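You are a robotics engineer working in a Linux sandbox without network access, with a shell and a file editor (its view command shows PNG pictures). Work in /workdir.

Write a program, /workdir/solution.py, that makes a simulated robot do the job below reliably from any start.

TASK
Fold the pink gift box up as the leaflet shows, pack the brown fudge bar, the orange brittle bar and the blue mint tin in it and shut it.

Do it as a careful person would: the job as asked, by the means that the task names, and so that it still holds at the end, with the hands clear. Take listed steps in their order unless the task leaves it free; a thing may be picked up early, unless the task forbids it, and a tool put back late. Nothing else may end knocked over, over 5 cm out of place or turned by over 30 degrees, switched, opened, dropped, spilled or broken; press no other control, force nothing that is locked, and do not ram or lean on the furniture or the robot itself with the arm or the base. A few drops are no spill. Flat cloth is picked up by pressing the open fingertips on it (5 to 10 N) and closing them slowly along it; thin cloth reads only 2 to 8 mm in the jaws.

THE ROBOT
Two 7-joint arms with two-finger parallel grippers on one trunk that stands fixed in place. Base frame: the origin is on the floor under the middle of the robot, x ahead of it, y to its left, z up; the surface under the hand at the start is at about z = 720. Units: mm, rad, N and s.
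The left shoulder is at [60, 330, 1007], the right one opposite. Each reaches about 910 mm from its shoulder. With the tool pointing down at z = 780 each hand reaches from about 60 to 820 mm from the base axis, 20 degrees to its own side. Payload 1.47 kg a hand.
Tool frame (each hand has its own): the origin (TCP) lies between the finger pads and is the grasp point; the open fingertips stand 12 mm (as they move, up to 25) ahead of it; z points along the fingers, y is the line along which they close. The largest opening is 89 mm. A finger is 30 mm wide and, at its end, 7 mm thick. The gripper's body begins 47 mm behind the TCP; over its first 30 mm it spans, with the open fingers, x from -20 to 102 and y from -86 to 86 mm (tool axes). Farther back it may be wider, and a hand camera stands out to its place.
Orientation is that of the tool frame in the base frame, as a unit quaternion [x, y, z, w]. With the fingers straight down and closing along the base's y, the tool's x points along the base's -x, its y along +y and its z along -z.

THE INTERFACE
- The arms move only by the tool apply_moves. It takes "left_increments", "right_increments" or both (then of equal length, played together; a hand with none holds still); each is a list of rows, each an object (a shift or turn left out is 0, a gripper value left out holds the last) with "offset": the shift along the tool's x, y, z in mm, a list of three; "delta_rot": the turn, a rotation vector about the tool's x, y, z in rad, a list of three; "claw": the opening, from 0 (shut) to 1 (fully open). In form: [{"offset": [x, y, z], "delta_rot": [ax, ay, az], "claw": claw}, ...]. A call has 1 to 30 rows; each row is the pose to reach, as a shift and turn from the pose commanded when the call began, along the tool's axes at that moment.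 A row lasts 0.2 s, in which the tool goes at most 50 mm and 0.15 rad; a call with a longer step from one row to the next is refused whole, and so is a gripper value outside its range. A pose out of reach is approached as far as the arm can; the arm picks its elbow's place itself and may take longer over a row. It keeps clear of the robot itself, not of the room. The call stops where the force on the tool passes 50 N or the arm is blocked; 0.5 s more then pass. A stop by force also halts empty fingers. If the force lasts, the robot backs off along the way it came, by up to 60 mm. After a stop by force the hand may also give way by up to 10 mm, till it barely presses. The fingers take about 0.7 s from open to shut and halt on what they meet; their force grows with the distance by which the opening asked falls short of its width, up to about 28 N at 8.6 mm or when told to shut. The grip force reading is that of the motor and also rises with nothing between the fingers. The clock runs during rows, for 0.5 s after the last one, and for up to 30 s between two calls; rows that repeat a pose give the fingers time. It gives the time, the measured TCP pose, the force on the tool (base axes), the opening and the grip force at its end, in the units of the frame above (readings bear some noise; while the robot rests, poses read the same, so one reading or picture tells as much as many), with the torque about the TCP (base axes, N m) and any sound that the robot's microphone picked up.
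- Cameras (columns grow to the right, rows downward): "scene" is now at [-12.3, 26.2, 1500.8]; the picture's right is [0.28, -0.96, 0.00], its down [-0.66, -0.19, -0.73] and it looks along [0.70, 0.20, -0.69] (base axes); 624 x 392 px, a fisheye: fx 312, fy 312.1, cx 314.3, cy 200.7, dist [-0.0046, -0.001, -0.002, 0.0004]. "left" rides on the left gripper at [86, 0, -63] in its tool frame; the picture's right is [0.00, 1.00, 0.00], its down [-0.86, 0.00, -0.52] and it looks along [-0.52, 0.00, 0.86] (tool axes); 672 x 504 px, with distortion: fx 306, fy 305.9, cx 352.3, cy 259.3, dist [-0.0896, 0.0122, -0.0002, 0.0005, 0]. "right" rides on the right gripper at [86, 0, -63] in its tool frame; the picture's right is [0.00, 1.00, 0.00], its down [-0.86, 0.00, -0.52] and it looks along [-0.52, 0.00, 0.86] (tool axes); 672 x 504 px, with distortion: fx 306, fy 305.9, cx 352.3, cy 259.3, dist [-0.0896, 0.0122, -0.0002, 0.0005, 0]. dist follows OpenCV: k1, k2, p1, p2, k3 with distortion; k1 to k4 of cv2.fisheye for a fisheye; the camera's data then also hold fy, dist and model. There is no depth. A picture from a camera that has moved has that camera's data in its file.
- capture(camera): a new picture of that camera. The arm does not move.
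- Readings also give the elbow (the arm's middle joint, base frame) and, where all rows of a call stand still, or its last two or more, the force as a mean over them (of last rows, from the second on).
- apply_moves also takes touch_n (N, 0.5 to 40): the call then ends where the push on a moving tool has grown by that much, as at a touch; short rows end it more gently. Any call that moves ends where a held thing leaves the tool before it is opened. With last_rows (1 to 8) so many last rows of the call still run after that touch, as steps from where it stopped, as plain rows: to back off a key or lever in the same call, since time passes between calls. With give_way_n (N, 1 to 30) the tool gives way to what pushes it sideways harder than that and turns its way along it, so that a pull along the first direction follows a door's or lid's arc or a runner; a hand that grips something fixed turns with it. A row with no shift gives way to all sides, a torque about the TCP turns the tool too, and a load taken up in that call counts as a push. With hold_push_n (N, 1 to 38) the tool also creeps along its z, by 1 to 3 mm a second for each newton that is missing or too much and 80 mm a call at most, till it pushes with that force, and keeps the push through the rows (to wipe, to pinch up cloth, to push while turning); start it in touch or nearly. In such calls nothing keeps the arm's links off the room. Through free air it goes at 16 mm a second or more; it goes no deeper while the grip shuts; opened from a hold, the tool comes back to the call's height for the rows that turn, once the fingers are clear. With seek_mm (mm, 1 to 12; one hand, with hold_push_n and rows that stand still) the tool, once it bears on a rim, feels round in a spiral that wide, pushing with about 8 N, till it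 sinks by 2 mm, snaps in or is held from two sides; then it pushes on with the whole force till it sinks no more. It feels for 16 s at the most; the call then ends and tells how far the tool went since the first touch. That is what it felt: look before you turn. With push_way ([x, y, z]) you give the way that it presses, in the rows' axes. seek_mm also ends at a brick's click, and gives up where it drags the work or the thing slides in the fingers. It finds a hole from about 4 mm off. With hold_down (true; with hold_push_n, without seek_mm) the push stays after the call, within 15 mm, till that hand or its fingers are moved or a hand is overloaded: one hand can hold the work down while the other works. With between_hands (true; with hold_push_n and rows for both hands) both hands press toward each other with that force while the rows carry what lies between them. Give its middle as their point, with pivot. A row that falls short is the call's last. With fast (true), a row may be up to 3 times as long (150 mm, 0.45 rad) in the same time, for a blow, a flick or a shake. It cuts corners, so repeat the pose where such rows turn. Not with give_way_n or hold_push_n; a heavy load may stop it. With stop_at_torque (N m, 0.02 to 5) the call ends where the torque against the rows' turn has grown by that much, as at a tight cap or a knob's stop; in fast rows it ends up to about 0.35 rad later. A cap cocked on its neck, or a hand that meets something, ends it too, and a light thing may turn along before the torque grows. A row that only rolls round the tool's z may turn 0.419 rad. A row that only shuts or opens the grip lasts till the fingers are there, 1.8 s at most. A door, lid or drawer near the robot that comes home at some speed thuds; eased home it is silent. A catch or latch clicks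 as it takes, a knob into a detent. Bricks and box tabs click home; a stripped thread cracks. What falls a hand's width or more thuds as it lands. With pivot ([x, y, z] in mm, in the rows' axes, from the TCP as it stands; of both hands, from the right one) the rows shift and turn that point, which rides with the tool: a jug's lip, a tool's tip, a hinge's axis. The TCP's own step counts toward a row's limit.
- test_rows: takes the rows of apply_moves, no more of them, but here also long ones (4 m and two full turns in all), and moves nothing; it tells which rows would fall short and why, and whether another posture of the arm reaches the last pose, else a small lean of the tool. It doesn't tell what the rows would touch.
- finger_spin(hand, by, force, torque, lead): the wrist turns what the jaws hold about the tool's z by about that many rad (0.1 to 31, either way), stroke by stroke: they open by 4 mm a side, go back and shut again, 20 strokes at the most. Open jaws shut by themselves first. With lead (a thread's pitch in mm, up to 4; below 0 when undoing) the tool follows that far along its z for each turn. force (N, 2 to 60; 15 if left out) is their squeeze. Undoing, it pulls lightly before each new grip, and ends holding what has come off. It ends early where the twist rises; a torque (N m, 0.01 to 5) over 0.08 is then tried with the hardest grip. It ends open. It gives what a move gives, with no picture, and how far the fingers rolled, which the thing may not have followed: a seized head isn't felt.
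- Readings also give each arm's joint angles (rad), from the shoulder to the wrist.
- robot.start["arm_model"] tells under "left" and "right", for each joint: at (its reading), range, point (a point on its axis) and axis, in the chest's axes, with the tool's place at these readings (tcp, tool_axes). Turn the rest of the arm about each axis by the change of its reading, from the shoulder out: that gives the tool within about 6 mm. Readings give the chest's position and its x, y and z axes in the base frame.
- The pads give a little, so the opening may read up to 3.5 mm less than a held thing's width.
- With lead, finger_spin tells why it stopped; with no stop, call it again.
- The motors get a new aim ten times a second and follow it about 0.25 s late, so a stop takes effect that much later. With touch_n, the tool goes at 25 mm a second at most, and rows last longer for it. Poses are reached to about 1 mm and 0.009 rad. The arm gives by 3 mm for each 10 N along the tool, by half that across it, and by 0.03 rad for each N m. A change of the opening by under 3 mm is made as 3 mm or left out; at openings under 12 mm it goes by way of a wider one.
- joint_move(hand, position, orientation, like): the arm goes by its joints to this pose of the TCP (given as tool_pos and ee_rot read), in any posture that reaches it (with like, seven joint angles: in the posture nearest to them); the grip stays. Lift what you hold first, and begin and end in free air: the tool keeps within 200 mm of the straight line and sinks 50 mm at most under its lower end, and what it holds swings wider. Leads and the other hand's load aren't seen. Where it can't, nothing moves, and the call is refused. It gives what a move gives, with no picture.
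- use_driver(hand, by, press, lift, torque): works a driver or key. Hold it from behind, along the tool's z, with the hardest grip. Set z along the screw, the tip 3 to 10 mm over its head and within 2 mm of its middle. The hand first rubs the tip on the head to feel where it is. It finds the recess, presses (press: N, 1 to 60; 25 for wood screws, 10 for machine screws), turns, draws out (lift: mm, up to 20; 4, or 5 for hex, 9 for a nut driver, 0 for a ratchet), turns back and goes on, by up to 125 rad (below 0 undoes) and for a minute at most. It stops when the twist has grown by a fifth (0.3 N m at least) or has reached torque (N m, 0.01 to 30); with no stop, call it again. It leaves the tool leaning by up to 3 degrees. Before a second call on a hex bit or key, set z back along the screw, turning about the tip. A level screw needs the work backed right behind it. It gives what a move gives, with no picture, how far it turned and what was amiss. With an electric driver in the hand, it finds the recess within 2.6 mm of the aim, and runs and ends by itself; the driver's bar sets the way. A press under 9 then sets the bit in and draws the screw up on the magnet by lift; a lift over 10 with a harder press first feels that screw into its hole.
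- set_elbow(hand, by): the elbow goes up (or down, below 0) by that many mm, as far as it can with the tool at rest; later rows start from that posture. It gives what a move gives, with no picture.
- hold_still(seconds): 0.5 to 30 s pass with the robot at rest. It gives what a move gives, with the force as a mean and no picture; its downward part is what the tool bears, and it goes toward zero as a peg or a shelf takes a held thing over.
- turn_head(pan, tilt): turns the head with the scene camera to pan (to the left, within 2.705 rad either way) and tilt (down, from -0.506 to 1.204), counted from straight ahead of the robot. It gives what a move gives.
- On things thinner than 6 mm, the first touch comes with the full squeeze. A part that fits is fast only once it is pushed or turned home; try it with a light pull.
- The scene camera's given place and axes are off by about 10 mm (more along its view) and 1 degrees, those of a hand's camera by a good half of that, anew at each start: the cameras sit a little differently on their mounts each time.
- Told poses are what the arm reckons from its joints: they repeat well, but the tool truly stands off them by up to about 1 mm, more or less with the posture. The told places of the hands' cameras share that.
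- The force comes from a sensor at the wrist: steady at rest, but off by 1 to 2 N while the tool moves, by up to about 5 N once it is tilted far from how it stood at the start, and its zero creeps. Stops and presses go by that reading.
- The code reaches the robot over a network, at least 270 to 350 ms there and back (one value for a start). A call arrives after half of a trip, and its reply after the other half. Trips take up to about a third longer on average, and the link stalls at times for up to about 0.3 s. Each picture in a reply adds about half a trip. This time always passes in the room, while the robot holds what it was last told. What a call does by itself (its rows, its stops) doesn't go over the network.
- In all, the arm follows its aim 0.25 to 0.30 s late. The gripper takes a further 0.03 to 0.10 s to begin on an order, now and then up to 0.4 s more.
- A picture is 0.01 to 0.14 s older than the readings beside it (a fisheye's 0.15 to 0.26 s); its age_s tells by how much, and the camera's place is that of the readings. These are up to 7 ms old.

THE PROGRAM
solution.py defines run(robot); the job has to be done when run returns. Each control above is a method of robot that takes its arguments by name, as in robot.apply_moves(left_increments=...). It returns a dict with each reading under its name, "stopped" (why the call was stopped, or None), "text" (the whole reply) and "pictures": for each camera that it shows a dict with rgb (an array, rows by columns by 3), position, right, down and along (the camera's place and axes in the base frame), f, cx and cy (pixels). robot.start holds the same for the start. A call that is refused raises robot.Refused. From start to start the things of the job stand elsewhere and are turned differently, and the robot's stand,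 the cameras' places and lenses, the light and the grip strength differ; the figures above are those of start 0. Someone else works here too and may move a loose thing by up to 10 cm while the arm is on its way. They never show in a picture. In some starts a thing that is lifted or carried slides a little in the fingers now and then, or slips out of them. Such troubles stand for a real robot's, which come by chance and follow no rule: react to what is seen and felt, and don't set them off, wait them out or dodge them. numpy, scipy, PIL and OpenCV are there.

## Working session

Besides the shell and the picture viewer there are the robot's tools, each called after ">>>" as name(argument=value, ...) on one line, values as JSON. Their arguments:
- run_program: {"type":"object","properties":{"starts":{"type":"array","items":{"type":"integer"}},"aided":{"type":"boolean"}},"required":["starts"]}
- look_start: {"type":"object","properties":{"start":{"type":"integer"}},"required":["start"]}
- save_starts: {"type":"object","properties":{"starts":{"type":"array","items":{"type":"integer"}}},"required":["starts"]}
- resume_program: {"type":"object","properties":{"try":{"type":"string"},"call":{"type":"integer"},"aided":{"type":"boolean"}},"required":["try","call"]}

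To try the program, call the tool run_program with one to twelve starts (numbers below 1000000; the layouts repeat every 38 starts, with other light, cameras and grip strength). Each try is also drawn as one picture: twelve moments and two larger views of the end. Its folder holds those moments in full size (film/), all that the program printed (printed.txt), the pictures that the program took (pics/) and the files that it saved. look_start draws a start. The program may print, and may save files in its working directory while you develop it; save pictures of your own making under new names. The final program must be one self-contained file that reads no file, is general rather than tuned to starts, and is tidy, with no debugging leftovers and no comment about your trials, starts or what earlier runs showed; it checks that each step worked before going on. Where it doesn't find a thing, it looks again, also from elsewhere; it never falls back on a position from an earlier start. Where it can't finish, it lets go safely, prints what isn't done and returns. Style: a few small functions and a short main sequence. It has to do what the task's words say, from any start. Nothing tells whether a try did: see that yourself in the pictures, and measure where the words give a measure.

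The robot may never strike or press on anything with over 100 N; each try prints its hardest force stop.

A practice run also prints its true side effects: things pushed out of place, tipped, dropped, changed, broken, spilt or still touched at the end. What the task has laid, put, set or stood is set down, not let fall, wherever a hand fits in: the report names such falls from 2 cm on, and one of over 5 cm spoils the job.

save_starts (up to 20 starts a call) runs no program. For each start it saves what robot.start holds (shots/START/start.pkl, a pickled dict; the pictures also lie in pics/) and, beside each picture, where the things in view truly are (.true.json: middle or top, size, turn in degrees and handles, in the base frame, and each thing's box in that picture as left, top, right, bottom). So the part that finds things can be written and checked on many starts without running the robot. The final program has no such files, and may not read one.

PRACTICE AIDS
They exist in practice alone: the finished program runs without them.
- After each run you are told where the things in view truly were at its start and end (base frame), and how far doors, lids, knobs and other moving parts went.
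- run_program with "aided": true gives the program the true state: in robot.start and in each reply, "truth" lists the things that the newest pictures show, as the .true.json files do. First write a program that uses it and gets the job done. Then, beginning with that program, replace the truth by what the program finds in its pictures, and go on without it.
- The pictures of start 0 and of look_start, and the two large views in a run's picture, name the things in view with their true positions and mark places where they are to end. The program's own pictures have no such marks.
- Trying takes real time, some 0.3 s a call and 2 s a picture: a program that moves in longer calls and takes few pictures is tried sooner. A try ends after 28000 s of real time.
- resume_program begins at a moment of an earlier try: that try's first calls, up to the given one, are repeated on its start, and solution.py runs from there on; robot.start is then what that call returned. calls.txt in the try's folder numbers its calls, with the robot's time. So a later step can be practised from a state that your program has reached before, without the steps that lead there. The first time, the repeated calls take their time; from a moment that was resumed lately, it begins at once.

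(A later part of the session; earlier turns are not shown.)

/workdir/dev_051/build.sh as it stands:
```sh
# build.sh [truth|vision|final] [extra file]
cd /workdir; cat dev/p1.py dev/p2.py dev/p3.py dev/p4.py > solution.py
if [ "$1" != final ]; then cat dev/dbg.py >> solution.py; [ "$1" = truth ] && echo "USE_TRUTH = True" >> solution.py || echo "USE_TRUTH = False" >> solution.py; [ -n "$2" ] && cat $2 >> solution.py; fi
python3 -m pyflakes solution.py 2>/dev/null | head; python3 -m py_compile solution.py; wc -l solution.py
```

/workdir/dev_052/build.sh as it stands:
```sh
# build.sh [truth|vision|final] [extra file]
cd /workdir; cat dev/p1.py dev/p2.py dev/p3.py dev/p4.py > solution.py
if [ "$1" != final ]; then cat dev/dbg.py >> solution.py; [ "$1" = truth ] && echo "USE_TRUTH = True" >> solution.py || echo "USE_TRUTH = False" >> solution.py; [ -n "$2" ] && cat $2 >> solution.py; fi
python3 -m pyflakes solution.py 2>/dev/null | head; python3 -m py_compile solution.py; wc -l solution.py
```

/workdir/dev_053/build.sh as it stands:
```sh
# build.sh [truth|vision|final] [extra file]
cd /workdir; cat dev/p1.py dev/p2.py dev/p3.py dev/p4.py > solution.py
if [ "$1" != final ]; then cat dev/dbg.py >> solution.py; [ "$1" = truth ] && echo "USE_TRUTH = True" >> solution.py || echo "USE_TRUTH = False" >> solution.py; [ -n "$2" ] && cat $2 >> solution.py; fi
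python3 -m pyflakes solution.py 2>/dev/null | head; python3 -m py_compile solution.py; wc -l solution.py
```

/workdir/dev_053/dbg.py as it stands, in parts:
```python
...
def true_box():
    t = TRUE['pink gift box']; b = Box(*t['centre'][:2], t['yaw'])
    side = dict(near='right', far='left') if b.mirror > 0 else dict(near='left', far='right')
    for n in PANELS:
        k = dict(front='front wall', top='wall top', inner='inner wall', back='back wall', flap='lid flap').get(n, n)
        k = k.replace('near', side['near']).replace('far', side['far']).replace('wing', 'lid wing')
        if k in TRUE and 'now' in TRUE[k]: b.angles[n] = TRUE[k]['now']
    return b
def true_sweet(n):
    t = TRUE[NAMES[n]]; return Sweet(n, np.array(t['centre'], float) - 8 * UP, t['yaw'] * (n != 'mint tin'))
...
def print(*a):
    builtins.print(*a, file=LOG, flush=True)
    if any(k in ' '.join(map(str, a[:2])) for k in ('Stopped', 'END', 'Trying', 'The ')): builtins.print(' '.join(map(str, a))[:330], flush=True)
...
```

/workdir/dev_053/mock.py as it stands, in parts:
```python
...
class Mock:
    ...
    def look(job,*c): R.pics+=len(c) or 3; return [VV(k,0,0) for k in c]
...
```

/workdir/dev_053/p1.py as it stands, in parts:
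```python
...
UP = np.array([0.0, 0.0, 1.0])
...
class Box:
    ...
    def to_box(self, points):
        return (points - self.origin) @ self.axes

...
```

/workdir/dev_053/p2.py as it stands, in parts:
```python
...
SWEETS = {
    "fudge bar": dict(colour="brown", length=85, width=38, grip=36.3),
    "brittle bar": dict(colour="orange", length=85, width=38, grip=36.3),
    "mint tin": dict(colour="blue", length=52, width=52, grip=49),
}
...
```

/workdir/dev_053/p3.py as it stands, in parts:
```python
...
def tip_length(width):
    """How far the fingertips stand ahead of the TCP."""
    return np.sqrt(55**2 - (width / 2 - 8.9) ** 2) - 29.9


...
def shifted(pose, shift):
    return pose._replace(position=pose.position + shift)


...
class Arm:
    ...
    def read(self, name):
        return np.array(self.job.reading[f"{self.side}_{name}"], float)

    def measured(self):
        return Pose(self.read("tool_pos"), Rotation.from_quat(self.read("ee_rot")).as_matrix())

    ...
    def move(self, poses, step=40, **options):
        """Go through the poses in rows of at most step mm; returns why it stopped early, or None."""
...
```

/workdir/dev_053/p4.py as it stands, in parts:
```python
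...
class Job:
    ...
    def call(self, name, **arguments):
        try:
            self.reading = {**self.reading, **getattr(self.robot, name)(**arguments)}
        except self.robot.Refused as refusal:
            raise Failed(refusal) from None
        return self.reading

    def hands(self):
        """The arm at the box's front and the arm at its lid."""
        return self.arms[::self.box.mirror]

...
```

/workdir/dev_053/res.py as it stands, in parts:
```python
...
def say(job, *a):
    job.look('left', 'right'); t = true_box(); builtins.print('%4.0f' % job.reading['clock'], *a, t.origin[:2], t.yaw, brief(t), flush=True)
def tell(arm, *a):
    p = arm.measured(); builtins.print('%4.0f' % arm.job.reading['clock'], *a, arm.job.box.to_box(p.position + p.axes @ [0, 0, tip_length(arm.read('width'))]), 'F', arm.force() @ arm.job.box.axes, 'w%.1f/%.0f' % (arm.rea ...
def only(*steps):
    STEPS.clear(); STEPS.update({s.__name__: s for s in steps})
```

```bash
cd /workdir && grep -n "" runs/053_start59/calls.txt | awk -F: '{print}' | tail -42 | cut -c1-260; ls runs/053_start59/film runs/053_start59/pics | tail -32; sed -n 1,400p dev/p2.py
```

```text
458:458 1017.5 s apply_moves
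459:459 1020.0 s apply_moves
460:460 1023.4 s apply_moves
461:461 1025.0 s apply_moves
462:462 1026.2 s apply_moves
463:463 1027.7 s apply_moves
464:464 1029.2 s apply_moves
465:465 1031.1 s apply_moves
466:466 1032.4 s apply_moves
467:467 1034.1 s apply_moves
468:468 1035.8 s apply_moves
469:469 1037.0 s apply_moves
470:470 1038.8 s apply_moves
471:471 1041.0 s apply_moves
472:472 1042.4 s joint_move
473:473 1043.9 s joint_move
474:474 1044.2 s capture
475:475 1044.8 s capture
476:476 1045.3 s capture
477:477 1048.5 s joint_move
478:478 1050.7 s joint_move
479:479 1052.1 s turn_head
480:480 1052.4 s capture
481:481 1053.0 s capture
482:482 1053.5 s capture
483:483 1058.2 s joint_move
484:484 1062.2 s joint_move
485:485 1063.8 s turn_head
486:486 1064.1 s capture
487:487 1064.6 s capture
488:488 1065.2 s capture
489:489 1069.2 s joint_move
490:490 1072.6 s joint_move
491:491 1074.4 s turn_head
492:492 1074.7 s capture
493:493 1075.2 s capture
494:494 1075.7 s capture
495:495 1078.2 s joint_move
496:496 1079.9 s joint_move
497:497 1080.3 s capture
498:498 1080.8 s capture
499:499 1081.3 s capture
489_left.json
489_left.png
519_scene.json
519_scene.png
520_left.json
520_left.png
521_right.json
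521_right.png
525_scene.json
525_scene.png
526_left.json
526_left.png
527_right.json
527_right.png
531_scene.json
531_scene.png
532_left.json
532_left.png
533_right.json
533_right.png
537_scene.json
537_scene.png
538_left.json
538_left.png
539_right.json
539_right.png
542_scene.json
542_scene.png
543_left.json
543_left.png
544_right.json
544_right.png

# ---------------------------------------------------------------- pictures

MOUNT_DOUBT = {"scene": [10, 10, 10, 1, 1, 1], "left": [5, 5, 5, 0.5, 0.5, 0.5], "right": [5, 5, 5, 0.5, 0.5, 0.5]}


def grid(middle, half, cell, z):
    """A square of points on a level plane; rows run along x, columns along y."""
    steps = np.arange(-half, half + cell / 2, cell)
    x, y = np.meshgrid(middle[0] + steps, middle[1] + steps, indexing="ij")
    return np.dstack([x, y, np.full_like(x, z)])


CELL = 5.0
AREA = grid((600, -50), 750, CELL, TABLE_Z)[50:-50]


def blur(image, sigma):
    return cv2.GaussianBlur(np.float32(image), (0, 0), sigma)


def ramp(value, low, high):
    return np.clip((value - low) / (high - low), 0, 1)


def peak(image):
    return np.unravel_index(np.argmax(image), image.shape)


def sample(image, pixels):
    return map_coordinates(image, [pixels[..., 1], pixels[..., 0]], order=1, mode="nearest")


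def colour_match(rgb, colour):
    """Up to 1, how well pixels (with the table as white) have that colour; orange in the shade is no brown."""
    r, g, b = np.moveaxis(rgb, -1, 0)
    if colour == "pink":
        return ramp(np.minimum(r - g, r - g + 3 * (b - g)) / (r + g + 0.1), 0.02, 0.11)
    warm = (r - b) / (r + b + 0.05)
    if colour == "blue":
        return ramp(-warm, 0.1, 0.35) * ramp((b - g) / (b + g + 0.05), 0.08, 0.16)
    orange = ramp(warm, 0.2, 0.45) * ramp((g - b) / (r + 0.05), 0.12, 0.25)
    brown = ramp(r - g, 0.03, 0.08) * ramp(g - b, -0.02, 0.005) * ramp(r - b, 0.42, 0.3) * ramp(b, 0.75, 0.5)
    return orange - 0.15 * brown if colour == "orange" else brown - 2.3 * orange


def balance(rgb, white):
    """The picture with the table as white, and a guess for over-exposed channels: pink also shows in blue over green."""
    clipped, rgb = ramp(rgb, 240, 250), rgb / white
    guess = np.repeat(rgb.max(2, keepdims=True), 3, 2)
    guess[..., 0] = np.maximum(guess[..., 0], rgb[..., 1] + 3 * (rgb[..., 2] - rgb[..., 1]) * (1 - clipped[..., 1]))
    return np.float32(rgb + clipped * (guess - rgb))


class View:
    """One picture, its colours set against the table's, with its camera's place and lens."""

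    def __init__(self, camera, picture, mount, white=None):
        self.camera, self.picture = camera, picture
        self.set_mount(mount)
        self.rgb = blur(picture["rgb"], 0.7)
        self.white = self.table_colour() if white is None else white
        self.rgb = balance(self.rgb, self.white)
        self.pink = colour_match(self.rgb, "pink")
        self.dark = cv2.morphologyEx(np.uint8((self.rgb.max(2) < 0.3) & (self.pink < 0.5)), cv2.MORPH_OPEN, np.ones((9, 9)))

    def table_colour(self):
        table = self.colours_at(grid((560, -60), 280, 10.0, TABLE_Z)).reshape(-1, 3) + 1e-3
        table = table[table[:, 1] >= 0.6 * np.percentile(table[:, 1], 98)]
        tints = table / table[:, 1:2]
        exposed = table.max(1) <= max(245, np.percentile(table.max(1), 2))
        return np.median(tints[exposed], 0) * np.median(table[:, 1])

    def set_mount(self, mount):
        """Correct the told place of the camera by a shift and a turn in its own axes."""
        u, _, v = np.linalg.svd([self.picture[k] for k in ("right", "down", "along")])
        self.mount = mount
        self.eye = self.picture["position"] + mount[:3] @ u @ v
        self.axes = Rotation.from_rotvec(mount[3:], degrees=True).as_matrix() @ u @ v

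    def project(self, points):
        p, d = self.picture, self.picture["dist"]
        x, y, z = np.moveaxis((points - self.eye) @ self.axes.T, -1, 0)
        r = np.hypot(x, y) + 1e-9
        if p["model"] == "fisheye":
            t = np.arctan2(r, z)
            k = t / r * (1 + d[0] * t**2 + d[1] * t**4 + d[2] * t**6 + d[3] * t**8)
            x, y = x * k, y * k
        else:
            x, y, r = (v / np.maximum(z, r / 3) for v in (x, y, r))
            k = 1 + d[0] * r**2 + d[1] * r**4 + d[4] * r**6 + 2 * (d[2] * y + d[3] * x)
            x, y = x * k + d[3] * r**2, y * k + d[2] * r**2
        return np.stack([x * p["f"] + p["cx"], y * p["fy"] + p["cy"]], -1)

    def colours_at(self, points):
        return cv2.remap(self.rgb, np.float32(self.project(points)), None, cv2.INTER_LINEAR)


# ---------------------------------------------------------------- finding the box

def rim_samples():
    """Points along the rims of all panels: the panel's index, the point and the way out of the panel."""
    samples = []
    for index, p in enumerate(PANELS.values()):
        for a, b, normal in zip(p["corners"], np.roll(p["corners"], -1, 0), p["normals"]):
            count = int(np.linalg.norm(b - a) / 4)
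            samples += [(index, a + (b - a) * i / count, normal) for i in range(1, count)]
    return [np.array(column) for column in zip(*samples)]


RIMS = rim_samples()


def place_points(box, index, flat):
    rots, shifts = map(np.array, zip(*box.placements().values()))
    return np.einsum("nij,nj->ni", rots[index], flat) + shifts[index]


def pink_borders(view, box, names):
    """Where pink should end in the view: panel index, flat point, pixel, way out in the picture, mm a pixel."""
    chosen = np.array([name in names for name in PANELS])[RIMS[0]]
    index, flat, out = (column[chosen] for column in RIMS)
    rots, shifts = (np.array(column)[index] for column in zip(*box.placements().values()))
    points, out = np.einsum("nij,nj->ni", rots, flat) + shifts, np.einsum("nij,nj->ni", rots, out)
    face = np.sign(((view.eye - points) * rots[:, :, 2]).sum(1, keepdims=True)) * CARD / 2
    points, flat = points + face * rots[:, :, 2], flat + face * UP
    rays, along = points - view.eye, np.cross(out, rots[:, :, 2])
    size = np.linalg.norm(rays, axis=1) / view.picture["f"]
    aside = unit(np.cross(rays, along)) * size[:, None]
    aside *= np.sign((aside * out).sum(1, keepdims=True))
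    pixels = view.project(points)
    way = unit(view.project(points + along) - pixels + 1e-9)[:, ::-1] * [1, -1]
    way *= np.sign((way * (view.project(points + aside) - pixels)).sum(1, keepdims=True))
    seen, pink = (a.reshape(2, -1) for a in box.faces_seen(view.eye, np.vstack([rays - 2.5 * aside, rays + 2 * aside])))
    shown = (seen[0] == index) & pink[0] & ((seen[1] == index) | (seen[1] < 0)) & ~pink[1]
    shown &= ((pixels > 5) & (pixels < np.array(view.pink.shape[::-1]) - 6)).all(1)
    return [column[shown] for column in (index, flat, pixels, way, size)]


def border_offsets(view, pixels, way, reach):
    """How many pixels away pink really ends, and whether it does so within reach."""
    steps = np.arange(-np.ceil(reach.max(initial=0)) - 2, np.ceil(reach.max(initial=0)) + 2.1, 0.5)
    profile = sample(view.pink, pixels[:, None] + steps[:, None] * way[:, None])
    fall = profile[:, :-6] - profile[:, 6:]
    steps = steps[3:-3]
    best = np.argmax(fall * (1 - 0.5 * (steps / reach[:, None]) ** 2), 1)
    height = fall[np.arange(len(best)), best]
    weight = np.maximum(fall - 0.6 * height[:, None], 0) * (np.abs(steps - steps[best, None]) < 2.1) + 1e-9
    return weight @ steps / weight.sum(1), height > 0.35


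def fit_step(views, box, names, hinges, reach, calibrate):
    """One robust least-squares step for the box's pose, some hinges and, if asked, the cameras' mounts."""
    own = 3 + len(hinges)
    cameras = sorted({view.camera for view in views}) if calibrate else []
    mounts = np.ravel([next(v.mount for v in views if v.camera == c) for c in cameras])
    doubt = np.r_[np.full(own, 3.0), np.ravel([MOUNT_DOUBT[c] for c in cameras])]
    rows, misses = [np.diag(1 / doubt)], [np.r_[np.zeros(own), -mounts] / doubt]

    def moved(step):
        return box.changed(step[:3], {name: box.angles[name] + d for name, d in zip(hinges, step[3:])})

    nudged = [moved(0.01 * step) for step in np.eye(own)]
    for view in views:
        index, flat, pixels, way, size = pink_borders(view, box, names)
        within = np.maximum(reach / size, 2)
        offset, found = border_offsets(view, pixels, way, within)
        slope = np.zeros((len(index), len(doubt)))
        for k, other in enumerate(nudged):
            slope[:, k] = ((view.project(place_points(other, index, flat)) - pixels) * way).sum(1) / 0.01
        if calibrate:
            mount, points = view.mount, place_points(box, index, flat)
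            for k, step in enumerate(np.eye(6), own + 6 * cameras.index(view.camera)):
                view.set_mount(mount + 0.01 * step)
                slope[:, k] = ((view.project(points) - pixels) * way).sum(1) / 0.01
            view.set_mount(mount)
        weight = found / np.hypot(within, 3 * offset)
        rows.append(slope * weight[:, None])
        misses.append(offset * weight)
    step = np.linalg.lstsq(np.vstack(rows), np.concatenate(misses), rcond=None)[0]
    for view in views if calibrate else []:
        view.set_mount(view.mount + step[own:].reshape(-1, 6)[cameras.index(view.camera)])
    return moved(step)


def fit_box(views, box, names, hinges=(), reaches=(12, 8, 5, 3, 2), calibrate=False):
    for reach in reaches:
        box = fit_step(views, box, names, hinges, reach, calibrate)
    return box


def support(view, box, names):
    """From 0 to 1, how clearly each expected border of these panels shows; those behind a dark finger are left out."""
    _, _, pixels, way, _ = pink_borders(view, box, names)
    sides = np.array([pixels - 2.5 * way, pixels + 2 * way])
    pink, light = sample(view.pink, sides), np.log(sample(view.rgb[..., 1], sides) + 0.05)
    clear = np.maximum(pink[0] - pink[1], pink[0] * ramp(abs(light[0] - light[1]), 0.15, 0.4))
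    return clear[sample(view.dark, sides).max(0) == 0]


def silhouette(view, box):
    mask = np.zeros(view.pink.shape, np.uint8)
    pixels = np.int32(8 * view.project(place_points(box, *RIMS[:2])))
    for index in range(len(PANELS)):
        cv2.fillPoly(mask, [pixels[RIMS[0] == index]], 1, shift=3)
    return mask > view.dark


def agreement(views, box, names):
    """How much of the views speaks for the box: pink within its outline, and the borders of these panels."""
    score = 0
    for view in views:
        size = np.linalg.norm(view.eye - box.origin) / view.picture["f"]
        score += (view.pink[silhouette(view, box)] - 0.5).sum() * size / 25 + (support(view, box, names) - 0.45).sum() / size
    return score


def footprint(box, eye=None):
    """The box's outline on the table's grid, round its origin, from above or as seen from eye."""
    mask = np.zeros((121, 121), np.uint8)
    for corners in box.outlines():
        if eye is not None:
            corners = eye + (corners - eye) * (TABLE_Z - eye[2]) / (corners[:, 2:] - eye[2])
        cv2.fillConvexPoly(mask, np.int32(np.round((corners - box.origin)[:, 1::-1] / CELL + 60)), 1)
    return mask


def search_box(view, box, yaws):
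    """The rough pose, anywhere on the table, at which the box's outline best covers the pink."""
    pink = colour_match(view.colours_at(AREA), "pink")
    poses = []
    for yaw in yaws:
        mask = footprint(box.changed((0, 0, yaw - box.yaw)), view.eye)
        pattern = 2.0 * mask - cv2.dilate(mask, np.ones((9, 9)))
        score = cv2.filter2D(pink, -1, pattern, borderType=cv2.BORDER_CONSTANT) / mask.sum()
        poses.append((score.max(), *AREA[peak(score)][:2], yaw))
    return Box(*max(poses)[1:], box.angles)


def hanging_on(names):
    """These panels and all that they carry."""
    group = set(names)
    for name, p in PANELS.items():
        if p["parent"] in group:
            group.add(name)
    return group


def is_shown(views, box):
    return np.concatenate([support(view, box, PANELS) for view in views] + [np.zeros(20)]).mean() > 0.4


def read_folds(views, box, folds):
    """The box as the views show it, after work on folds, each of which should take some hinges to given angles."""
    def scan(box, fold):
        wanted, before = np.array([*fold.values()]), [box.angles[name] for name in fold]
        stages = *np.outer(np.linspace(1.08, 0, 28), wanted), *np.linspace(before, wanted, 15)
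        return max((box.changed(angles=zip(fold, stage)) for stage in stages),
                   key=lambda other: agreement(views, other, hanging_on(fold)))

    hinges = [name for fold in folds for name in fold]
    still = set(PANELS) - hanging_on(hinges)
    sides = [name for name in ("near side", "far side") if name in still and box.angles[name]]
    for fold in folds:
        box = scan(fit_box(views, box, still, sides), fold)
    return fit_box(views, box, PANELS, hinges + sides)


# ---------------------------------------------------------------- finding the table and the sweets

TABLE_WIDTH = 800
TABLE_DEPTH = 700
SWEET_HEIGHT = 16
Sweet = namedtuple("Sweet", "name middle yaw score", defaults=[None, 0, 0])
SWEETS = {
    "fudge bar": dict(colour="brown", length=85, width=38, grip=36.3),
    "brittle bar": dict(colour="orange", length=85, width=38, grip=36.3),
    "mint tin": dict(colour="blue", length=52, width=52, grip=49),
}


def match_outline(image, outline, yaws, prior=lambda pattern: 1):
    """The score, cell and yaw at which an outline (complex numbers, in cells) lies best on the image's edges."""
    dx, dy = np.gradient(np.atleast_3d(image), axis=(0, 1))
    edges = ((dx + 1j * dy) ** 2).mean(2)
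    edges = np.complex64(edges / (np.abs(edges) + 0.025**2))
    half = int(np.abs(outline).max()) + 2
    best = []
    for yaw in yaws:
        line = outline * np.exp(1j * np.radians(yaw)) + (half + 0.5) * (1 + 1j)
        way = 1j * np.diff(line)
        pattern = np.zeros((2 * half + 1,) * 2, np.complex64)
        np.add.at(pattern, (np.int32(line.real[1:]), np.int32(line.imag[1:])), way.conj() / way / len(way))
        score = fftconvolve(edges, pattern[::-1, ::-1], "same").real * prior(pattern)
        best.append((score.max(), peak(score), yaw))
    return max(best)


def polyline(*corners):
    return np.concatenate([np.linspace(a, b, int(abs(b - a)), endpoint=False) for a, b in zip(corners, corners[1:])])


class Table:
    """The table top, found by its near left corner, and the cloth that lies on it."""

    def __init__(self, view):
        rgb = view.colours_at(AREA)
        spread = rgb.max(2) - rgb.min(2)
        plain = (rgb.min(2) > 0.55) & (spread < 0.1) | (colour_match(rgb, "pink") > 0.5) & (rgb.min(2) > 0.5)
        plain = cv2.morphologyEx(np.uint8(plain), cv2.MORPH_OPEN, np.ones((5, 5)))
        corner = polyline(600 / CELL, 0, -600j / CELL) - (300 - 300j) / CELL
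        _, _, yaw = match_outline(blur(plain, 2.5), corner, range(-60, 61, 4))
        self.score, cell, self.yaw = match_outline(blur(plain, 1.0) / 5, corner, np.arange(yaw - 4, yaw + 4.1))
        self.corner = AREA[cell] + turn(UP, self.yaw) @ [-300, 300, 0]
        teal = (rgb[..., 1] > 1.6 * rgb[..., 0] + 0.05) & (rgb[..., 2] < 1.25 * rgb[..., 1]) & (self.room(AREA) > 0)
        self.cloth = KDTree(AREA[cv2.medianBlur(np.uint8(teal), 5) > 0])

    def to_table(self, points):
        return (points - self.corner) @ turn(UP, self.yaw)

    def to_wall(self, points):
        return TABLE_WIDTH + self.to_table(points)[..., 1]

    def room(self, points):
        """How far the points lie inside the table's edges."""
        local = self.to_table(points)
        return np.min([local[..., 0], TABLE_DEPTH - local[..., 0], -local[..., 1], self.to_wall(points)], 0)

    def free(self, points):
        """How far the points lie from the table's edges and from the cloth."""
        return np.minimum(self.room(points), self.cloth.query(points)[0] - 15)


def spot_sweet(views, name, table):
    """Places on the table where a blob has the sweet's colour and size, the best first."""
    spots = []
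    for view in views:
        match = colour_match(view.colours_at(AREA + SWEET_HEIGHT / 2 * UP), SWEETS[name]["colour"])
        match = np.maximum(blur(match * (table.room(AREA) > 10), 12 / CELL), 0)
        spots.append(cv2.dilate(blur(match, 10 / CELL) - blur(match, 50 / CELL), np.ones((3, 3))))
    score = np.mean(spots, 0) + np.max(spots, 0)
    peaks = score == cv2.dilate(score, np.ones((15, 15)))
    places = []
    for place in AREA[peaks][np.argsort(-score[peaks])[:40]]:
        if all(np.linalg.norm(place - other) > 30 for other in places):
            places.append(place)
    return places[:4]


def fit_sweet(view, name, near):
    """The sweet as the outline of its top face shows it, close to a rough place."""
    length, width = SWEETS[name]["length"], SWEETS[name]["width"]
    points = grid(near, 80, 1.0, near[2] + SWEET_HEIGHT)
    if length == width:
        outline, yaws = width / 2 * np.exp(1j * np.linspace(0, 2 * np.pi, 160)), [0]
    else:
        c = (length + 1j * width - 2 - 2j) / 2
        outline, yaws = polyline(c, -c.conjugate(), -c, c.conjugate(), c), range(0, 180, 3)
    rgb = view.colours_at(points)
    colour = colour_match(rgb, SWEETS[name]["colour"])
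    close = ramp(np.linalg.norm((points - near)[..., :2], axis=2), 70, 20)

    def prior(pattern):
        inside = binary_fill_holes(cv2.dilate(np.abs(pattern), None))
        return close * ramp(cv2.filter2D(colour, -1, inside / inside.sum()), 0.02, 0.15)

    score, cell, yaw = match_outline(blur(rgb, 0.8), outline, yaws, prior)
    return Sweet(name, points[cell] - SWEET_HEIGHT * UP, yaw, score)


def clearest(things, enough=np.inf):
    """The first of the things that scores enough, else the one that scores best."""
    seen = []
    for thing in things:
        if thing.score > enough:
            return thing
        seen.append(thing)
    return max(seen, key=lambda thing: thing.score)
```

View /workdir/runs/053_start59/film.png

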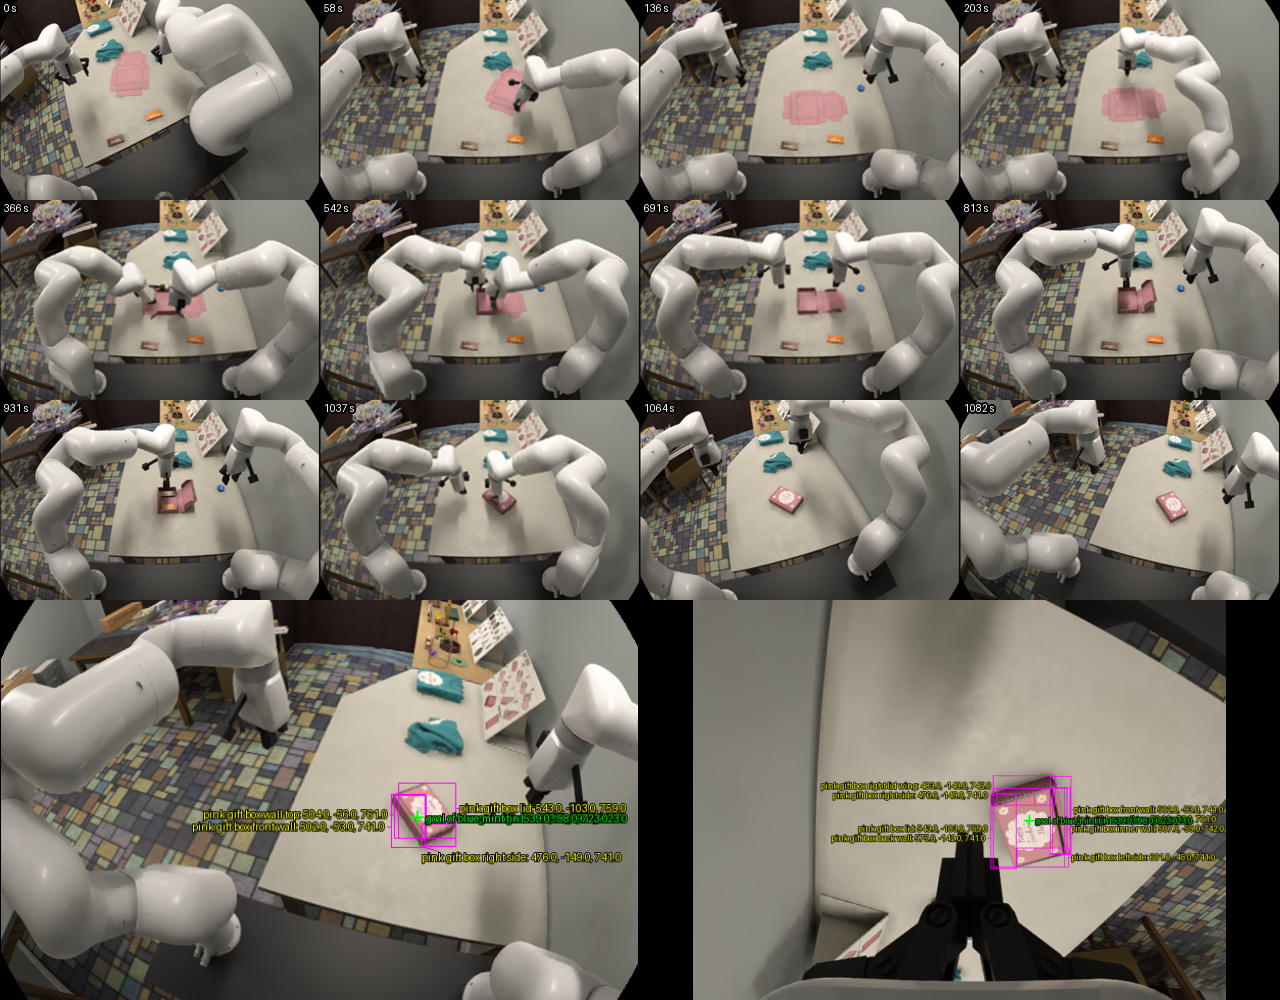

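```bash
cd /workdir && grep -n -B12 -A10 "rake" runs/053_start50/trace.txt | cut -c1-210 | head -50; grep -B6 -A8 "rake" runs/053_start50/log.txt | cut -c1-200
```

```text
322-1216   park/hover/rise r [  1.4 133.9 171. ] F[-0.1 -0.   0.1] w0.0/17   q[ 0.3  0.1 -0.   2.   0.   1.   1.9] z[-0.4 -0.5 -0.1]
323-1218   stand_over/park/hover r [114.4 243.7 315.6] F[-0.5 -0.1  0. ] w0.0/17   q[-0.2 -0.5  0.3  2.2  0.1  1.4  2.8] z[-0.3 -0.5  0. ]
324-1219   stand_over/hover/rise l [   2.3 -115.9  171.5] F[ 0.6 -0.5 -0.4] w0.0/16   q[ 0.4  0.3 -0.   1.8  0.   1.   1.9] z[ 0.2 -0.7  0. ]
325-1221   see_box/stand_over/hover l [ -0.1   5.6 171.7] F[-0.2  0.4  0.3] w0.0/16   q[ 0.6  0.5 -0.   1.6  0.   1.1  2.1] z[-0.4 -0.2 -0.4]
326-1223   see_box/stand_over/grip l [  0.3   5.1 183.9] F[ 0.  -0.2 -0.1] w88.3/0   q[ 0.6  0.5 -0.   1.6  0.   1.1  2.1] z[-0.2 -0.6 -0.1]
327-1228   pack_next/park/hover l [ 148.1 -284.7  328. ] F[ 0.  -0.3  0. ] w88.3/0   q[-0.2 -0.5  0.3  2.2  0.1  1.4  2.8] z[-0.2 -0.6 -0.1]
328-1238   carry/pick_up/hover l [ 212.5 -129.5  183.6] F[ 0.   0.  -0.1] w88.3/0   q[ 0.6 -0.3  0.   2.5  0.   0.9 -0.9] z[-0.2 -0.3 -0.1]
329-1240   clearest/<genexpr>/see_sweet l [ 212.2 -129.2   73.9] F[0.1 0.1 0. ] w61.6/0   q[ 0.6 -0.1  0.1  2.6  0.   0.6 -0.9] z[-0.2 -0.3 -0.2]
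330-1242   carry/pick_up/glide l [ 211.4 -130.8   54.3] F[-0.   0.3 -0.1] w61.6/0   q[ 0.6 -0.   0.1  2.6  0.   0.5 -0.9] z[-0.2 -0.3 -0.2]
331-1247   carry/pick_up/lower l [ 211.1 -129.6   15.5] F[ 0.2 -0.3  1.1] w61.6/0 touch  q[ 0.6  0.1  0.1  2.6 -0.   0.4 -0.9] z[-0.2 -0.6 -0.3]
332-1248   carry/pick_up/glide l [ 211.6 -131.2   51.2] F[ 0.1 -0.1  0. ] w44.9/0   q[ 0.6 -0.   0.1  2.6  0.   0.5 -0.9] z[-0.2 -0.6 -0.3]
333-1252   carry/pick_up/lower l [ 211.  -130.5   15.4] F[ 0.1 -0.1  0.3] w44.9/0 touch  q[ 0.6  0.1  0.1  2.6 -0.   0.4 -0.9] z[-0.3 -0.5 -0.3]
334:1254   rake/hover/rise l [ 211.8 -129.6  172.3] F[-0.   0.1  0.2] w44.9/0   q[ 0.6 -0.3  0.1  2.5  0.   0.9 -0.9] z[-0.3 -0.5 -0.3]
335:1256   carry/rake/hover l [ 275.4 -119.7  173.4] F[ 0.  -0.1  0. ] w44.9/0   q[ 0.8 -0.4  0.   2.6  0.   1.   0.1] z[-0.3 -0.6 -0.1]
336:1259   carry/rake/glide l [ 276.1 -119.4   49.8] F[ 0.  -0.1 -0.1] w0.0/17   q[ 0.7 -0.1  0.   2.8  0.   0.5  0.1] z[-0.3 -0.5 -0.1]
337:1263   carry/rake/lower l [ 275.6 -119.6   15.4] F[-0.  -0.8  1.3] w0.0/18 touch  q[0.7 0.  0.  2.8 0.  0.4 0.1] z[-0.3 -0.4 -0.2]
338-1264   stand_over/hover/rise l [ 276.2 -119.8  171.4] F[-0.5 -0.3 -0.1] w0.0/17   q[ 0.7 -0.4  0.1  2.6  0.   1.   0.1] z[-0.3 -0.4 -0.2]
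339-1268   see_box/stand_over/hover l [ -0.1   5.2 171.5] F[0.4 0.5 0.1] w0.0/18   q[ 0.6  0.5 -0.   1.6  0.   1.1  2.1] z[ 0.2 -0.1 -0.3]
340-1270   see_box/stand_over/grip l [  0.    4.7 183.8] F[ 0.  -0.4 -0.2] w88.8/0   q[ 0.6  0.5 -0.   1.6  0.   1.1  2.1] z[-0.2 -0.6 -0.2]
341-1275   pack_next/park/hover l [ 147.9 -284.8  328.1] F[ 0.2 -0.2  0.2] w88.8/0   q[-0.2 -0.5  0.3  2.2  0.1  1.4  2.8] z[-0.2 -0.6 -0.2]
342-1285   carry/pick_up/hover l [ 252.9 -177.   183.9] F[ 0.  -0.1 -0.1] w88.8/0   q[ 0.6 -0.5 -0.   2.7 -0.   1.  -0.9] z[-0.4 -0.4  0. ]
343-1287   clearest/<genexpr>/see_sweet l [ 254.5 -176.8   74.3] F[ 0.  -0.1  0. ] w61.9/0   q[ 0.6 -0.3 -0.   2.8  0.   0.6 -0.9] z[-0.4 -0.3 -0.1]
344-1289   carry/pick_up/glide l [ 253.8 -178.5   54.2] F[ 0.  -0.1 -0.2] w61.9/0   q[ 0.6 -0.2 -0.   2.8  0.   0.5 -0.9] z[-0.4 -0.3 -0.1]
345-1294   carry/pick_up/lower l [ 251.9 -179.     7.9] F[0.  0.  0.1] w61.9/0   q[ 0.6  0.  -0.   2.8  0.   0.3 -0.9] z[-0.4 -0.2 -0.3]
346-1296   carry/pick_up/grip l [ 251.7 -179.     4.4] F[-0.   0.1  0.3] w37.6/4   q[ 0.6 -0.  -0.   2.8  0.   0.3 -0.9] z[-0.4 -0.2 -0.3]
347-1297   bring/hover/rise l [ 252.3 -179.3   75.1] F[-0.1  0.1 -0.3] w37.6/4   q[ 0.6 -0.3 -0.   2.8  0.   0.6 -0.9] z[-0.4 -0.2 -0.3]
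1154 fold_lid_edges [543. -30.] 176.0 err [ 0.7 -1.3] 0.2 seen flap=53 | true front=89 top=81 inner=98 flap=56 ns=91 nw=94 nfe=90 nbe=86 fs=91 fw=100 ffe=90 fbe=85
1212 raise_lid [544. -30.] 176.0 err [ 0.1 -0.8] 0.2 seen back=33 lid=23 | true front=89 top=81 inner=98 back=32 lid=25 flap=56 ns=91 nw=94 nfe=90 nbe=86 fs=91 fw=100 ffe=90 fbe=85
1223 look_inside [544. -30.] 176.0 err [ 0.7 -1. ] 0.3
1223 inside
1230 sweets f0.84[0. 0.]
1240 see fudge bar 0.85 left [340.  99. 720.] err [1. 1. 0.] 0.0
The rake Sweet(name='fudge bar', middle=array([340.,  99., 720.]), yaw=90, score=np.float64(0.8360717296600342))
Trying again to pack the fudge bar: the fingers have no room beside the fudge bar
1270 look_inside [544. -30.] 176.0 err [ 0.7 -0.9] 0.3
1270 inside
1276 sweets f0.85[ 0. -1.]
1287 see fudge bar 0.85 left [302. 150. 720.] err [1. 1. 0.] 0.0
1303 inhand fudge bar [-0.4 -0.4 -3.9]
1317 look_inside [544. -30.] 176.0 err [ 0.7 -1.1] 0.3
1317 inside f0.75[-36.   4.]0 t[-37.   3.   3.]
```

```bash
cd /workdir && awk '/survey/{exit} {print}' runs/053_start71/log.txt | cut -c1-150; grep -h " round " runs/053_start*/log.txt | cut -c1-100
```

```text
  38 table [307.3 105. ] -5.0 0.75 [307.3 105. ] -5.0 0.78
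  38 round [ 532. -515.] -37.0 err [-0.3  0.1] 0.1
     mounts [  0.6   4.2 -10.2  -0.4  -0.3  -0.4] [-1.1  9.7 -9.1  0.  -0.6 -0.4] [  0.2   1.1 -12.3   0.1   0.6  -0.7]
  47 blank [ 532. -515.] -37.0 err [-0.1  0.3] 0.1
  47 sweets f0.75[-1.  1.] b0.80[1. 0.] m0.81[-1.  0.]
  61 see fudge bar 0.78 right [ 334. -277.  720.] err [0. 1. 0.] 0.0
  75 inhand fudge bar [-0.3  0.3 -3.1]
  90 blank [ 532. -515.] -37.0 err [-0.2  0.2] 0.1
  90 sweets f0.73[-3. -2.] b0.80[1. 0.] m0.80[-1.  0.]
 104 see brittle bar 0.80 right [ 324. -433.  720.] err [1. 0. 0.] -1.0
 116 inhand brittle bar [-0.7 -0.4 -3. ]
 132 blank [ 532. -515.] -37.0 err [-0.4  0.1] 0.1
 155 sweets f0.74[-3. -2.] b0.64[2. 1.] m0.81[-1.  0.]
 164 see mint tin 0.84 right [ 734. -469.  720.] err [ 0. -1.  0.] 0.0
 177 inhand mint tin [-2.5  0.7 -1. ]
 197 blank [ 532. -515.] -37.0 err [-0.3  0.2] 0.2
 233 sweets f0.80[-2.  0.] b0.64[2. 1.] m0.82[-1.  0.]
 233 spin right to [ 553.8 -555.1] 273
 264 blank [ 579. -580.] -77.0 err [ 0.4 -0.1] -0.1
 287 sweets f0.67[-2.  2.] b0.65[2. 1.] m0.68[ 0. -1.]
 287 drag right to [ 531.3 -416.4] 283
 322 blank [ 537. -418.] -73.0 err [0.2 0.1] 0.4
 345 sweets f0.67[-2.  2.] b0.66[2. 1.] m0.71[-1. -1.]
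 356 see fudge bar 0.81 right [ 710. -190.  720.] err [-2.  1.  0.] 0.0
 368 inhand fudge bar [-0.4  0.2  0.6]
 390 blank [ 537. -418.] -73.0 err [0.3 0.1] 0.3
 426 sweets f0.75[-3.  0.] b0.65[2. 1.] m0.83[-1.  0.]
 426 spin right to [ 549.2 -326.7] 237
 456 blank [ 553. -312.] -117.0 err [-0.2  0.1] 0.2
 478 sweets f0.61[-1.  0.] b0.67[3. 1.] m0.71[ 0. -1.]
 488 see fudge bar 0.81 right [ 811. -120.  720.] err [-1.  1.  0.] 0.0
 500 inhand fudge bar [-1.8 -0.1  0.5]
 520 blank [ 553. -312.] -117.0 err [-0.1 -0.2] 0.3
 557 sweets f0.78[-2. -1.] b0.65[2. 1.] m0.83[-1.  0.]
 557 spin right to [ 624.9 -254.9] 193
 591 blank [ 637. -250.] -161.0 err [-0.5 -0. ] -0.5
 613 sweets f0.67[-1.  0.] b0.66[2. 1.] m0.70[-1. -1.]
 613 spin right to [ 681.4 -244.6] 175
 642 blank [ 689. -245.] 178.0 err [0.9 0.1] -0.1
 666 sweets f0.67[-2.  0.] b0.65[3. 1.] m0.73[-1. -1.]
 676 see fudge bar 0.77 right [800. -70. 720.] err [1. 2. 0.] 0.0
 689 inhand fudge bar [-3.1 -2.3 -1.3]
 709 blank [ 689. -245.] 178.0 err [0.8 0.3] -0.1
 746 sweets f0.69[-2.  0.] b0.64[3. 1.] m0.83[-1. -1.]
 758 see mint tin 0.84 right [ 838. -320.  721.] err [-1. -1. -1.] 0.0
 775 inhand mint tin [-2.4 -1.4 -0.3]
 793 blank [ 689. -245.] 178.0 err [0.9 0.2] -0.1
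 817 sweets f0.74[-3. -2.] b0.64[3. 1.] m0.79[0. 0.]
 817 drag right to [ 552.9 -142. ] 178
 847 blank [ 568. -143.] 175.0 err [0.6 0.2] -0.2
 870 sweets f0.70[-2.  0.] b0.66[2. 1.] m0.79[-1.  0.]
 870 drag right to [ 500.1 -100. ] 175
 898 blank [ 507. -100.] 173.0 err [0.  0.1] -0.3
 921 sweets f0.70[-2.  0.] b0.62[2. 1.] m0.78[0. 0.]
  41 round [646. -85.] 131.0 err [1.4 1.5] 0.3
  41 round [ 586. -113.] 176.0 err [0.2 0. ] 0.4
  36 round [ 521. -462.] 98.0 err [0.4 0.1] -0.2
  35 round [ 589. -183.] -63.0 err [ 0.3 -0.3] 0.0
  37 round [ 594. -158.] -115.0 err [-1.1  1.6] -0.2
  42 round [506. -73.] 39.0 err [0. 1.] 0.0
  35 round [ 552. -246.] -50.0 err [-0.9 -1.5] -0.5
  41 round [539.  -9.] -31.0 err [0.5 0.2] -0.1
  36 round [626. -96.] -176.0 err [1.7 0.4] -0.2
  38 round [ 532. -515.] -37.0 err [-0.3  0.1] 0.1
  42 round [603.  43.] 1.0 err [ 0.2 -0.5] -0.4
  37 round [ 591. -105.] 126.0 err [-0.8  0.3] 0.4
```

```bash
cd /workdir && cat > dev/x.py <<'E'
RUN='053_start59'; exec(open('/workdir/dev/res.py').read())
def step(job):
    fore, aft = job.hands()
    builtins.print(job.robot.start['text'][:300])
    say(job, 'start'); tell(aft)
    for n in SWEETS: builtins.print(n, true_box().to_box(true_sweet(n).middle), true_sweet(n).yaw)
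    st = aft.move([shifted(aft.aim, 16 * UP)], 2)
    builtins.print(st); tell(aft); say(job, 'after')
    raise SystemExit
only(step)
_run = run
def run(robot):
    try: _run(robot)
    except SystemExit: pass
E
bash dev/build.sh vision dev/x.py
```

```text
1710 solution.py
```

>>> resume_program(try="053_start59", call=468, aided=true)

```text
start 59: the program ran to its end; ended at 1041 s after 8 calls; force stops 1, the hardest at 152 N; side effects: gift box lid is still touched; picture: runs/054_start59/film.png
truly, at the start (base frame, mm): pink gift box middle [594.0, -158.0, 722.0], turned -115.0 degrees; brown fudge bar middle [262.0, 70.0, 728.0], turned 83.0 degrees; pink gift box inside top [596.0, -159.0, 724.0], turned -115.0 degrees; orange brittle bar middle [290.0, -163.0, 728.0], turned 80.0 degrees; blue mint tin middle [630.0, -381.0, 728.0], turned 168.0 degrees; pink gift box right front ear middle [481.0, -217.0, 722.0], turned to 0.1 degrees (shut 90.0, open 0.0); pink gift box left front ear middle [567.0, -34.0, 722.0], turned to -0.0 degrees (shut 90.0, open 0.0); pink gift box right side middle [551.0, -250.0, 722.0], turned to 0.0 degrees (shut 90.0, open 0.0); pink gift box left side middle [637.0, -67.0, 723.0], turned to -0.0 degrees (shut 90.0, open 0.0); pink gift box inner wall middle [484.0, -106.0, 722.0], turned to 0.0 degrees (shut 90.0, open 0.0); pink gift box right back ear middle [619.0, -282.0, 722.0], turned to -0.0 degrees (shut 90.0, open 0.0); pink gift box wall top middle [504.0, -116.0, 722.0], turned to 0.0 degrees (shut 90.0, open 0.0); pink gift box front wall middle [525.0, -126.0, 722.0], turned to -0.0 degrees (shut 90.0, open 0.0); pink gift box left back ear middle [705.0, -100.0, 723.0], turned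 to -0.0 degrees (shut 90.0, open 0.0); pink gift box right lid wing middle [690.0, -305.0, 722.0], turned to -0.0 degrees (shut 90.0, open 0.0); pink gift box back wall middle [663.0, -191.0, 722.0], turned to 0.1 degrees (shut 90.0, open 0.0)
truly, at the end (base frame, mm): pink gift box middle [529.0, -52.0, 721.0], turned -162.0 degrees; pink gift box inside top [529.0, -53.0, 723.0], turned -162.0 degrees; pink gift box lid middle [531.0, -58.0, 757.0], turned to 96.5 degrees (shut 90.0, open 0.0); pink gift box back wall middle [547.0, -106.0, 741.0], turned to 87.1 degrees (shut 90.0, open 0.0); pink gift box left back ear middle [601.0, -84.0, 741.0], turned to 89.3 degrees (shut 90.0, open 0.0); pink gift box right back ear middle [490.0, -121.0, 741.0], turned to 89.3 degrees (shut 90.0, open 0.0); pink gift box wall top middle [512.0, -1.0, 761.0], turned to 81.4 degrees (shut 90.0, open 0.0); pink gift box inner wall middle [513.0, -5.0, 742.0], turned to 97.5 degrees (shut 90.0, open 0.0); pink gift box left lid wing middle [601.0, -33.0, 743.0], turned to 98.4 degrees (shut 90.0, open 0.0); pink gift box right lid wing middle [459.0, -81.0, 743.0], turned to 95.1 degrees (shut 90.0, open 0.0); pink gift box front wall middle [511.0, 2.0, 741.0], turned to 89.3 degrees (shut 90.0, open 0.0); pink gift box left side middle [606.0, -26.0, 741.0], turned to 90.8 degrees (shut 90.0, open 0.0); pink gift box right side middle [452.0, -77.0, 741.0], turned to 90.7 degrees (shut 90.0, open 0.0); teal t-shirt middle [899.0, -126.0, 742.0], its own corners (two of the hem, then the upper outer ends) [[863.0, -156.0, 722.0], [902.0, -119.0, 722.0], [929.0, -187.0, 721.0], [855.0, -9.0, 721.0]], the middle of its top edge [943.0, -90.0, 722.0], 21% lying open
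truly, parts that move: pink gift box right front ear turns from 90 (shut) to 0 (open) degrees: 0.1 at the start, -73.3 to 153.7 on the way, 89.5 at the end; pink gift box left front ear turns from 90 (shut) to 0 (open) degrees: -0 at the start, -77 to 153.7 on the way, 89.5 at the end; pink gift box right side turns from 90 (shut) to 0 (open) degrees: 0 at the start, 0 to 158.8 on the way, 90.7 at the end; pink gift box left side turns from 90 (shut) to 0 (open) degrees: -0 at the start, -0 to 160 on the way, 90.8 at the end; pink gift box inner wall turns from 90 (shut) to 0 (open) degrees: 0 at the start, 0 to 108.5 on the way, 97.5 at the end; pink gift box right back ear turns from 90 (shut) to 0 (open) degrees: -0 at the start, -73.3 to 155.7 on the way, 89.3 at the end; pink gift box wall top turns from 90 (shut) to 0 (open) degrees: 0 at the start, 0 to 98.6 on the way, 81.4 at the end; pink gift box front wall turns from 90 (shut) to 0 (open) degrees: -0 at the start, -0 to 90.8 on the way, 89.3 at the end
clock: 1035.8
left_tool_pos: [532.7, 101.6, 829.4]
left_ee_rot: [0.695, 0.714, -0.06, 0.064]
left_ft_force: [-0.3, -0.1, 0.2]
left_torque: [0.03, -0.04, 0.0]
left_width: 0.0
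left_finger_force: 22.5
left_joint angles: [0.546, 0.326, -0.15, 2.072, 0.326, 0.696, 1.759]
left_elbow: [186.0, 262.0, 1268.1
1036 start [536. -26.] -179.0 front=89 top=81 inner=98 back=91 lid=93 flap=88 ns=91 nw=95 nfe=90 nbe=91 fs=91 fw=99 ffe=90 fbe=91
1036 [-0.9 48.6 41.9] F [0. 0. 0.] w0.0/22
fudge bar [-49.9   5.9   3. ] -89.0
brittle bar [49.1  7.1  3. ] 92.0
mint tin [0.1 4.  3. ] 0.0
stopped in row 3 (right hand): the force on the tool passed its limit at 152 N (the readings are from after the stop); the commanded pose is now the measured one
1040 [-1.1 50.3 41. ] F [  0.7  -4.6 -17.6] w0.0/22
1040 after [529. -52.] -162.0 front=89 top=81 inner=98 back=87 lid=96 flap=88 ns=91 nw=95 nfe=90 nbe=89 fs=91 fw=98 ffe=90 fbe=89
```

```bash
cd /workdir && for r in runs/053_start* runs/052_start*; do grep -A1 "roll_lid/push" $r/trace.txt | tail -2 | cut -c1-95 | tr '\n' ' ' | sed 's/close_lid.roll_lid.push//; s/run.shut_box.close_lid//; s/w0.0[^ ]* *q[^ ]* [^ ]* *[^ ]*//g'; echo $r; done; cat > dev/x.py <<'E'
RUN='053_start59'; exec(open('/workdir/dev/res.py').read())
def tell2(arm):
    p = arm.measured(); builtins.print('%4.1f' % arm.job.reading['clock'], arm.job.box.to_box(p.position + p.axes @ [0, 0, tip_length(0)]), 'F', arm.read('ft_force') @ arm.job.box.axes, 'T', arm.read('torque') @ arm.job.box.axes * 1000, 'z', np.degrees(p.axes[:, 2] @ arm.job.box.axes)[:2])
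def step(job):
    fore, aft = job.hands()
    tell2(aft)
    job.call('hold_still', seconds=3); tell2(aft)
    for i in range(14):
        st = aft.move([shifted(aft.aim, 0.7 * UP)], 2)
        tell2(aft); job.look('left'); t = true_box(); builtins.print('      ', t.origin[:2], t.yaw, [t.angles[k] for k in ('back', 'lid', 'flap', 'near wing', 'far wing')])
        if st: builtins.print(st); break
    raise SystemExit
only(step)
_run = run
def run(robot):
    try: _run(robot)
    except SystemExit: pass
E
bash dev/build.sh vision dev/x.py
```

```text
1151    r [-1.3 32.3 40.6] F[-0.5  5.4 19.3]  -0.1  1154    r [ 5.1 31.6 42.8] F[ 0.  -0.2 -0.3]  -0.1   runs/053_start43
1058    r [-0.3 32.3 40.7] F[-2.7  5.1 19.4]  -0.1  1060    r [ 6.7 32.1 43.5] F[-0.1  0.   0.3]  -0.1   runs/053_start46
1508    r [-0.9 33.3 40.7] F[-0.5  6.6 20.6]  -0.1  1510    r [ 5.3 32.8 43.5] F[-0.2 -0.4 -0.1]  -0.    runs/053_start50
1108    r [-0.1 35.1 40.4] F[-1.8  7.  19.4]  -0.2  1111    r [ 6.7 33.6 43. ] F[0.5 0.6 0. ]  -0.1  1.8 runs/053_start56
1036    r [-1.1 32.2 41.4] F[ 0.6  5.4 20.9]  -0.1  1037    r [-0.3 32.  40.4] F[-0.  -0.2  0.3] w0.0/21 stopped in row 2 (ri runs/053_start59
1224    l [-1.5 33.8 40.9] F[-1.7  6.3 19.7]  -0.1  1226    l [ 5.3 32.6 43.3] F[ 0.1  0.  -0.1]  -0.1   runs/053_start63
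1250    l [-2.1 31.9 40.6] F[ 0.3  5.4 21.3]  -0.1  1253    l [ 3.9 32.2 42.3] F[ 0.3 -0.4  0.3]  -0.1   runs/053_start67
1119    l [ 1.3 33.1 40.6] F[-2.1  6.7 18.9]  -0.2  1122    l [ 8.2 32.3 43.3] F[0.5 0.4 0. ]  -0.2  1.9 runs/053_start69
1035    r [-0.8 32.5 39.9] F[-1.2  5.1 20. ]  -0.1  1038    r [ 6.9 32.1 41.5] F[0.  0.1 0. ]  -0.1  1.9 runs/053_start70
1820    r [-1.4 32.7 40.4] F[-1.2  4.2 19.8]  -0.1  1822    r [ 4.9 33.4 45. ] F[-0.1 -0.3 -0.4]  -0.1   runs/053_start71
1049    l [-1.  34.6 40.6] F[-0.7  7.  20. ]  -0.1  1051    l [ 5.6 33.5 42.8] F[-0.2  0.3 -0.4]  -0.1   runs/053_start72
1146    r [-0.9 32.4 40.2] F[ 0.3  5.9 20.1]  -0.1  1148    r [ 5.8 32.6 41.8] F[ 0.3  0.6 -0.5]  -0.1   runs/053_start75
1281    r [-0.6 32.1 42.2] F[-0.8  5.3 21.4]  -0.1  1283    r [ 6.1 32.1 44.6] F[-0.4  0.2  0.1]  -0.1   runs/052_start51
1124    l [-0.7 33.7 40.4] F[-1.   7.3 20.3]  -0.1  1127    l [ 6.3 33.1 43. ] F[-0.1  0.3 -0.2]  -0.1   runs/052_start52
 989    r [-1.6 32.4 40.8] F[-1.5  5.5 19.9]  -0.1   992    r [ 4.5 32.6 43.1] F[-0.1  0.3 -0.1]  -0.1   runs/052_start53
1030    l [-1.5 32.1 40.1] F[-0.7  5.  19.4]  -0.1  1032    l [ 4.2 32.7 42.9] F[ 0.   0.2 -0.6]  -0.1   runs/052_start54
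1158    r [-0.2 33.2 40.8] F[-1.9  5.4 19.9]  -0.1  1161    r [ 7.2 32.1 43.1] F[-0.1 -0.4 -0.4]  -0.1   runs/052_start55
runs/052_start56
1070    l [-0.6 31.6 41.1] F[ 0.6  4.7 20.3]  -0.1  1073    l [ 4.8 32.6 43.9] F[-0.1 -0.2 -0.3]  -0.1   runs/052_start58
1147    l [-1.  33.4 41. ] F[-0.6  5.7 19.5]  -0.1  1150    l [ 6.2 32.5 43.3] F[ 0.3  0.1 -0.4]  -0.1   runs/052_start60
1032    r [-1.  32.7 39. ] F[-0.9  5.2 21.6]  -0.1  1034    r [ 5.8 31.7 41.2] F[ 0.1 -0.1  0.2]  -0.1   runs/052_start64
1215    l [-1.8 31.9 40.6] F[-1.2  5.6 19.2]  -0.2  1218    l [ 3.8 32.5 44.3] F[-0.   0.2 -0.2]  -0.2   runs/052_start65
 995    l [-2.3 31.9 40.4] F[-1.5  4.6 19.4]  -0.1   997    l [ 3.2 32.2 42.9] F[-0.4 -0.   0. ]  -0.1   runs/052_start66
runs/052_start67
1713 solution.py
```

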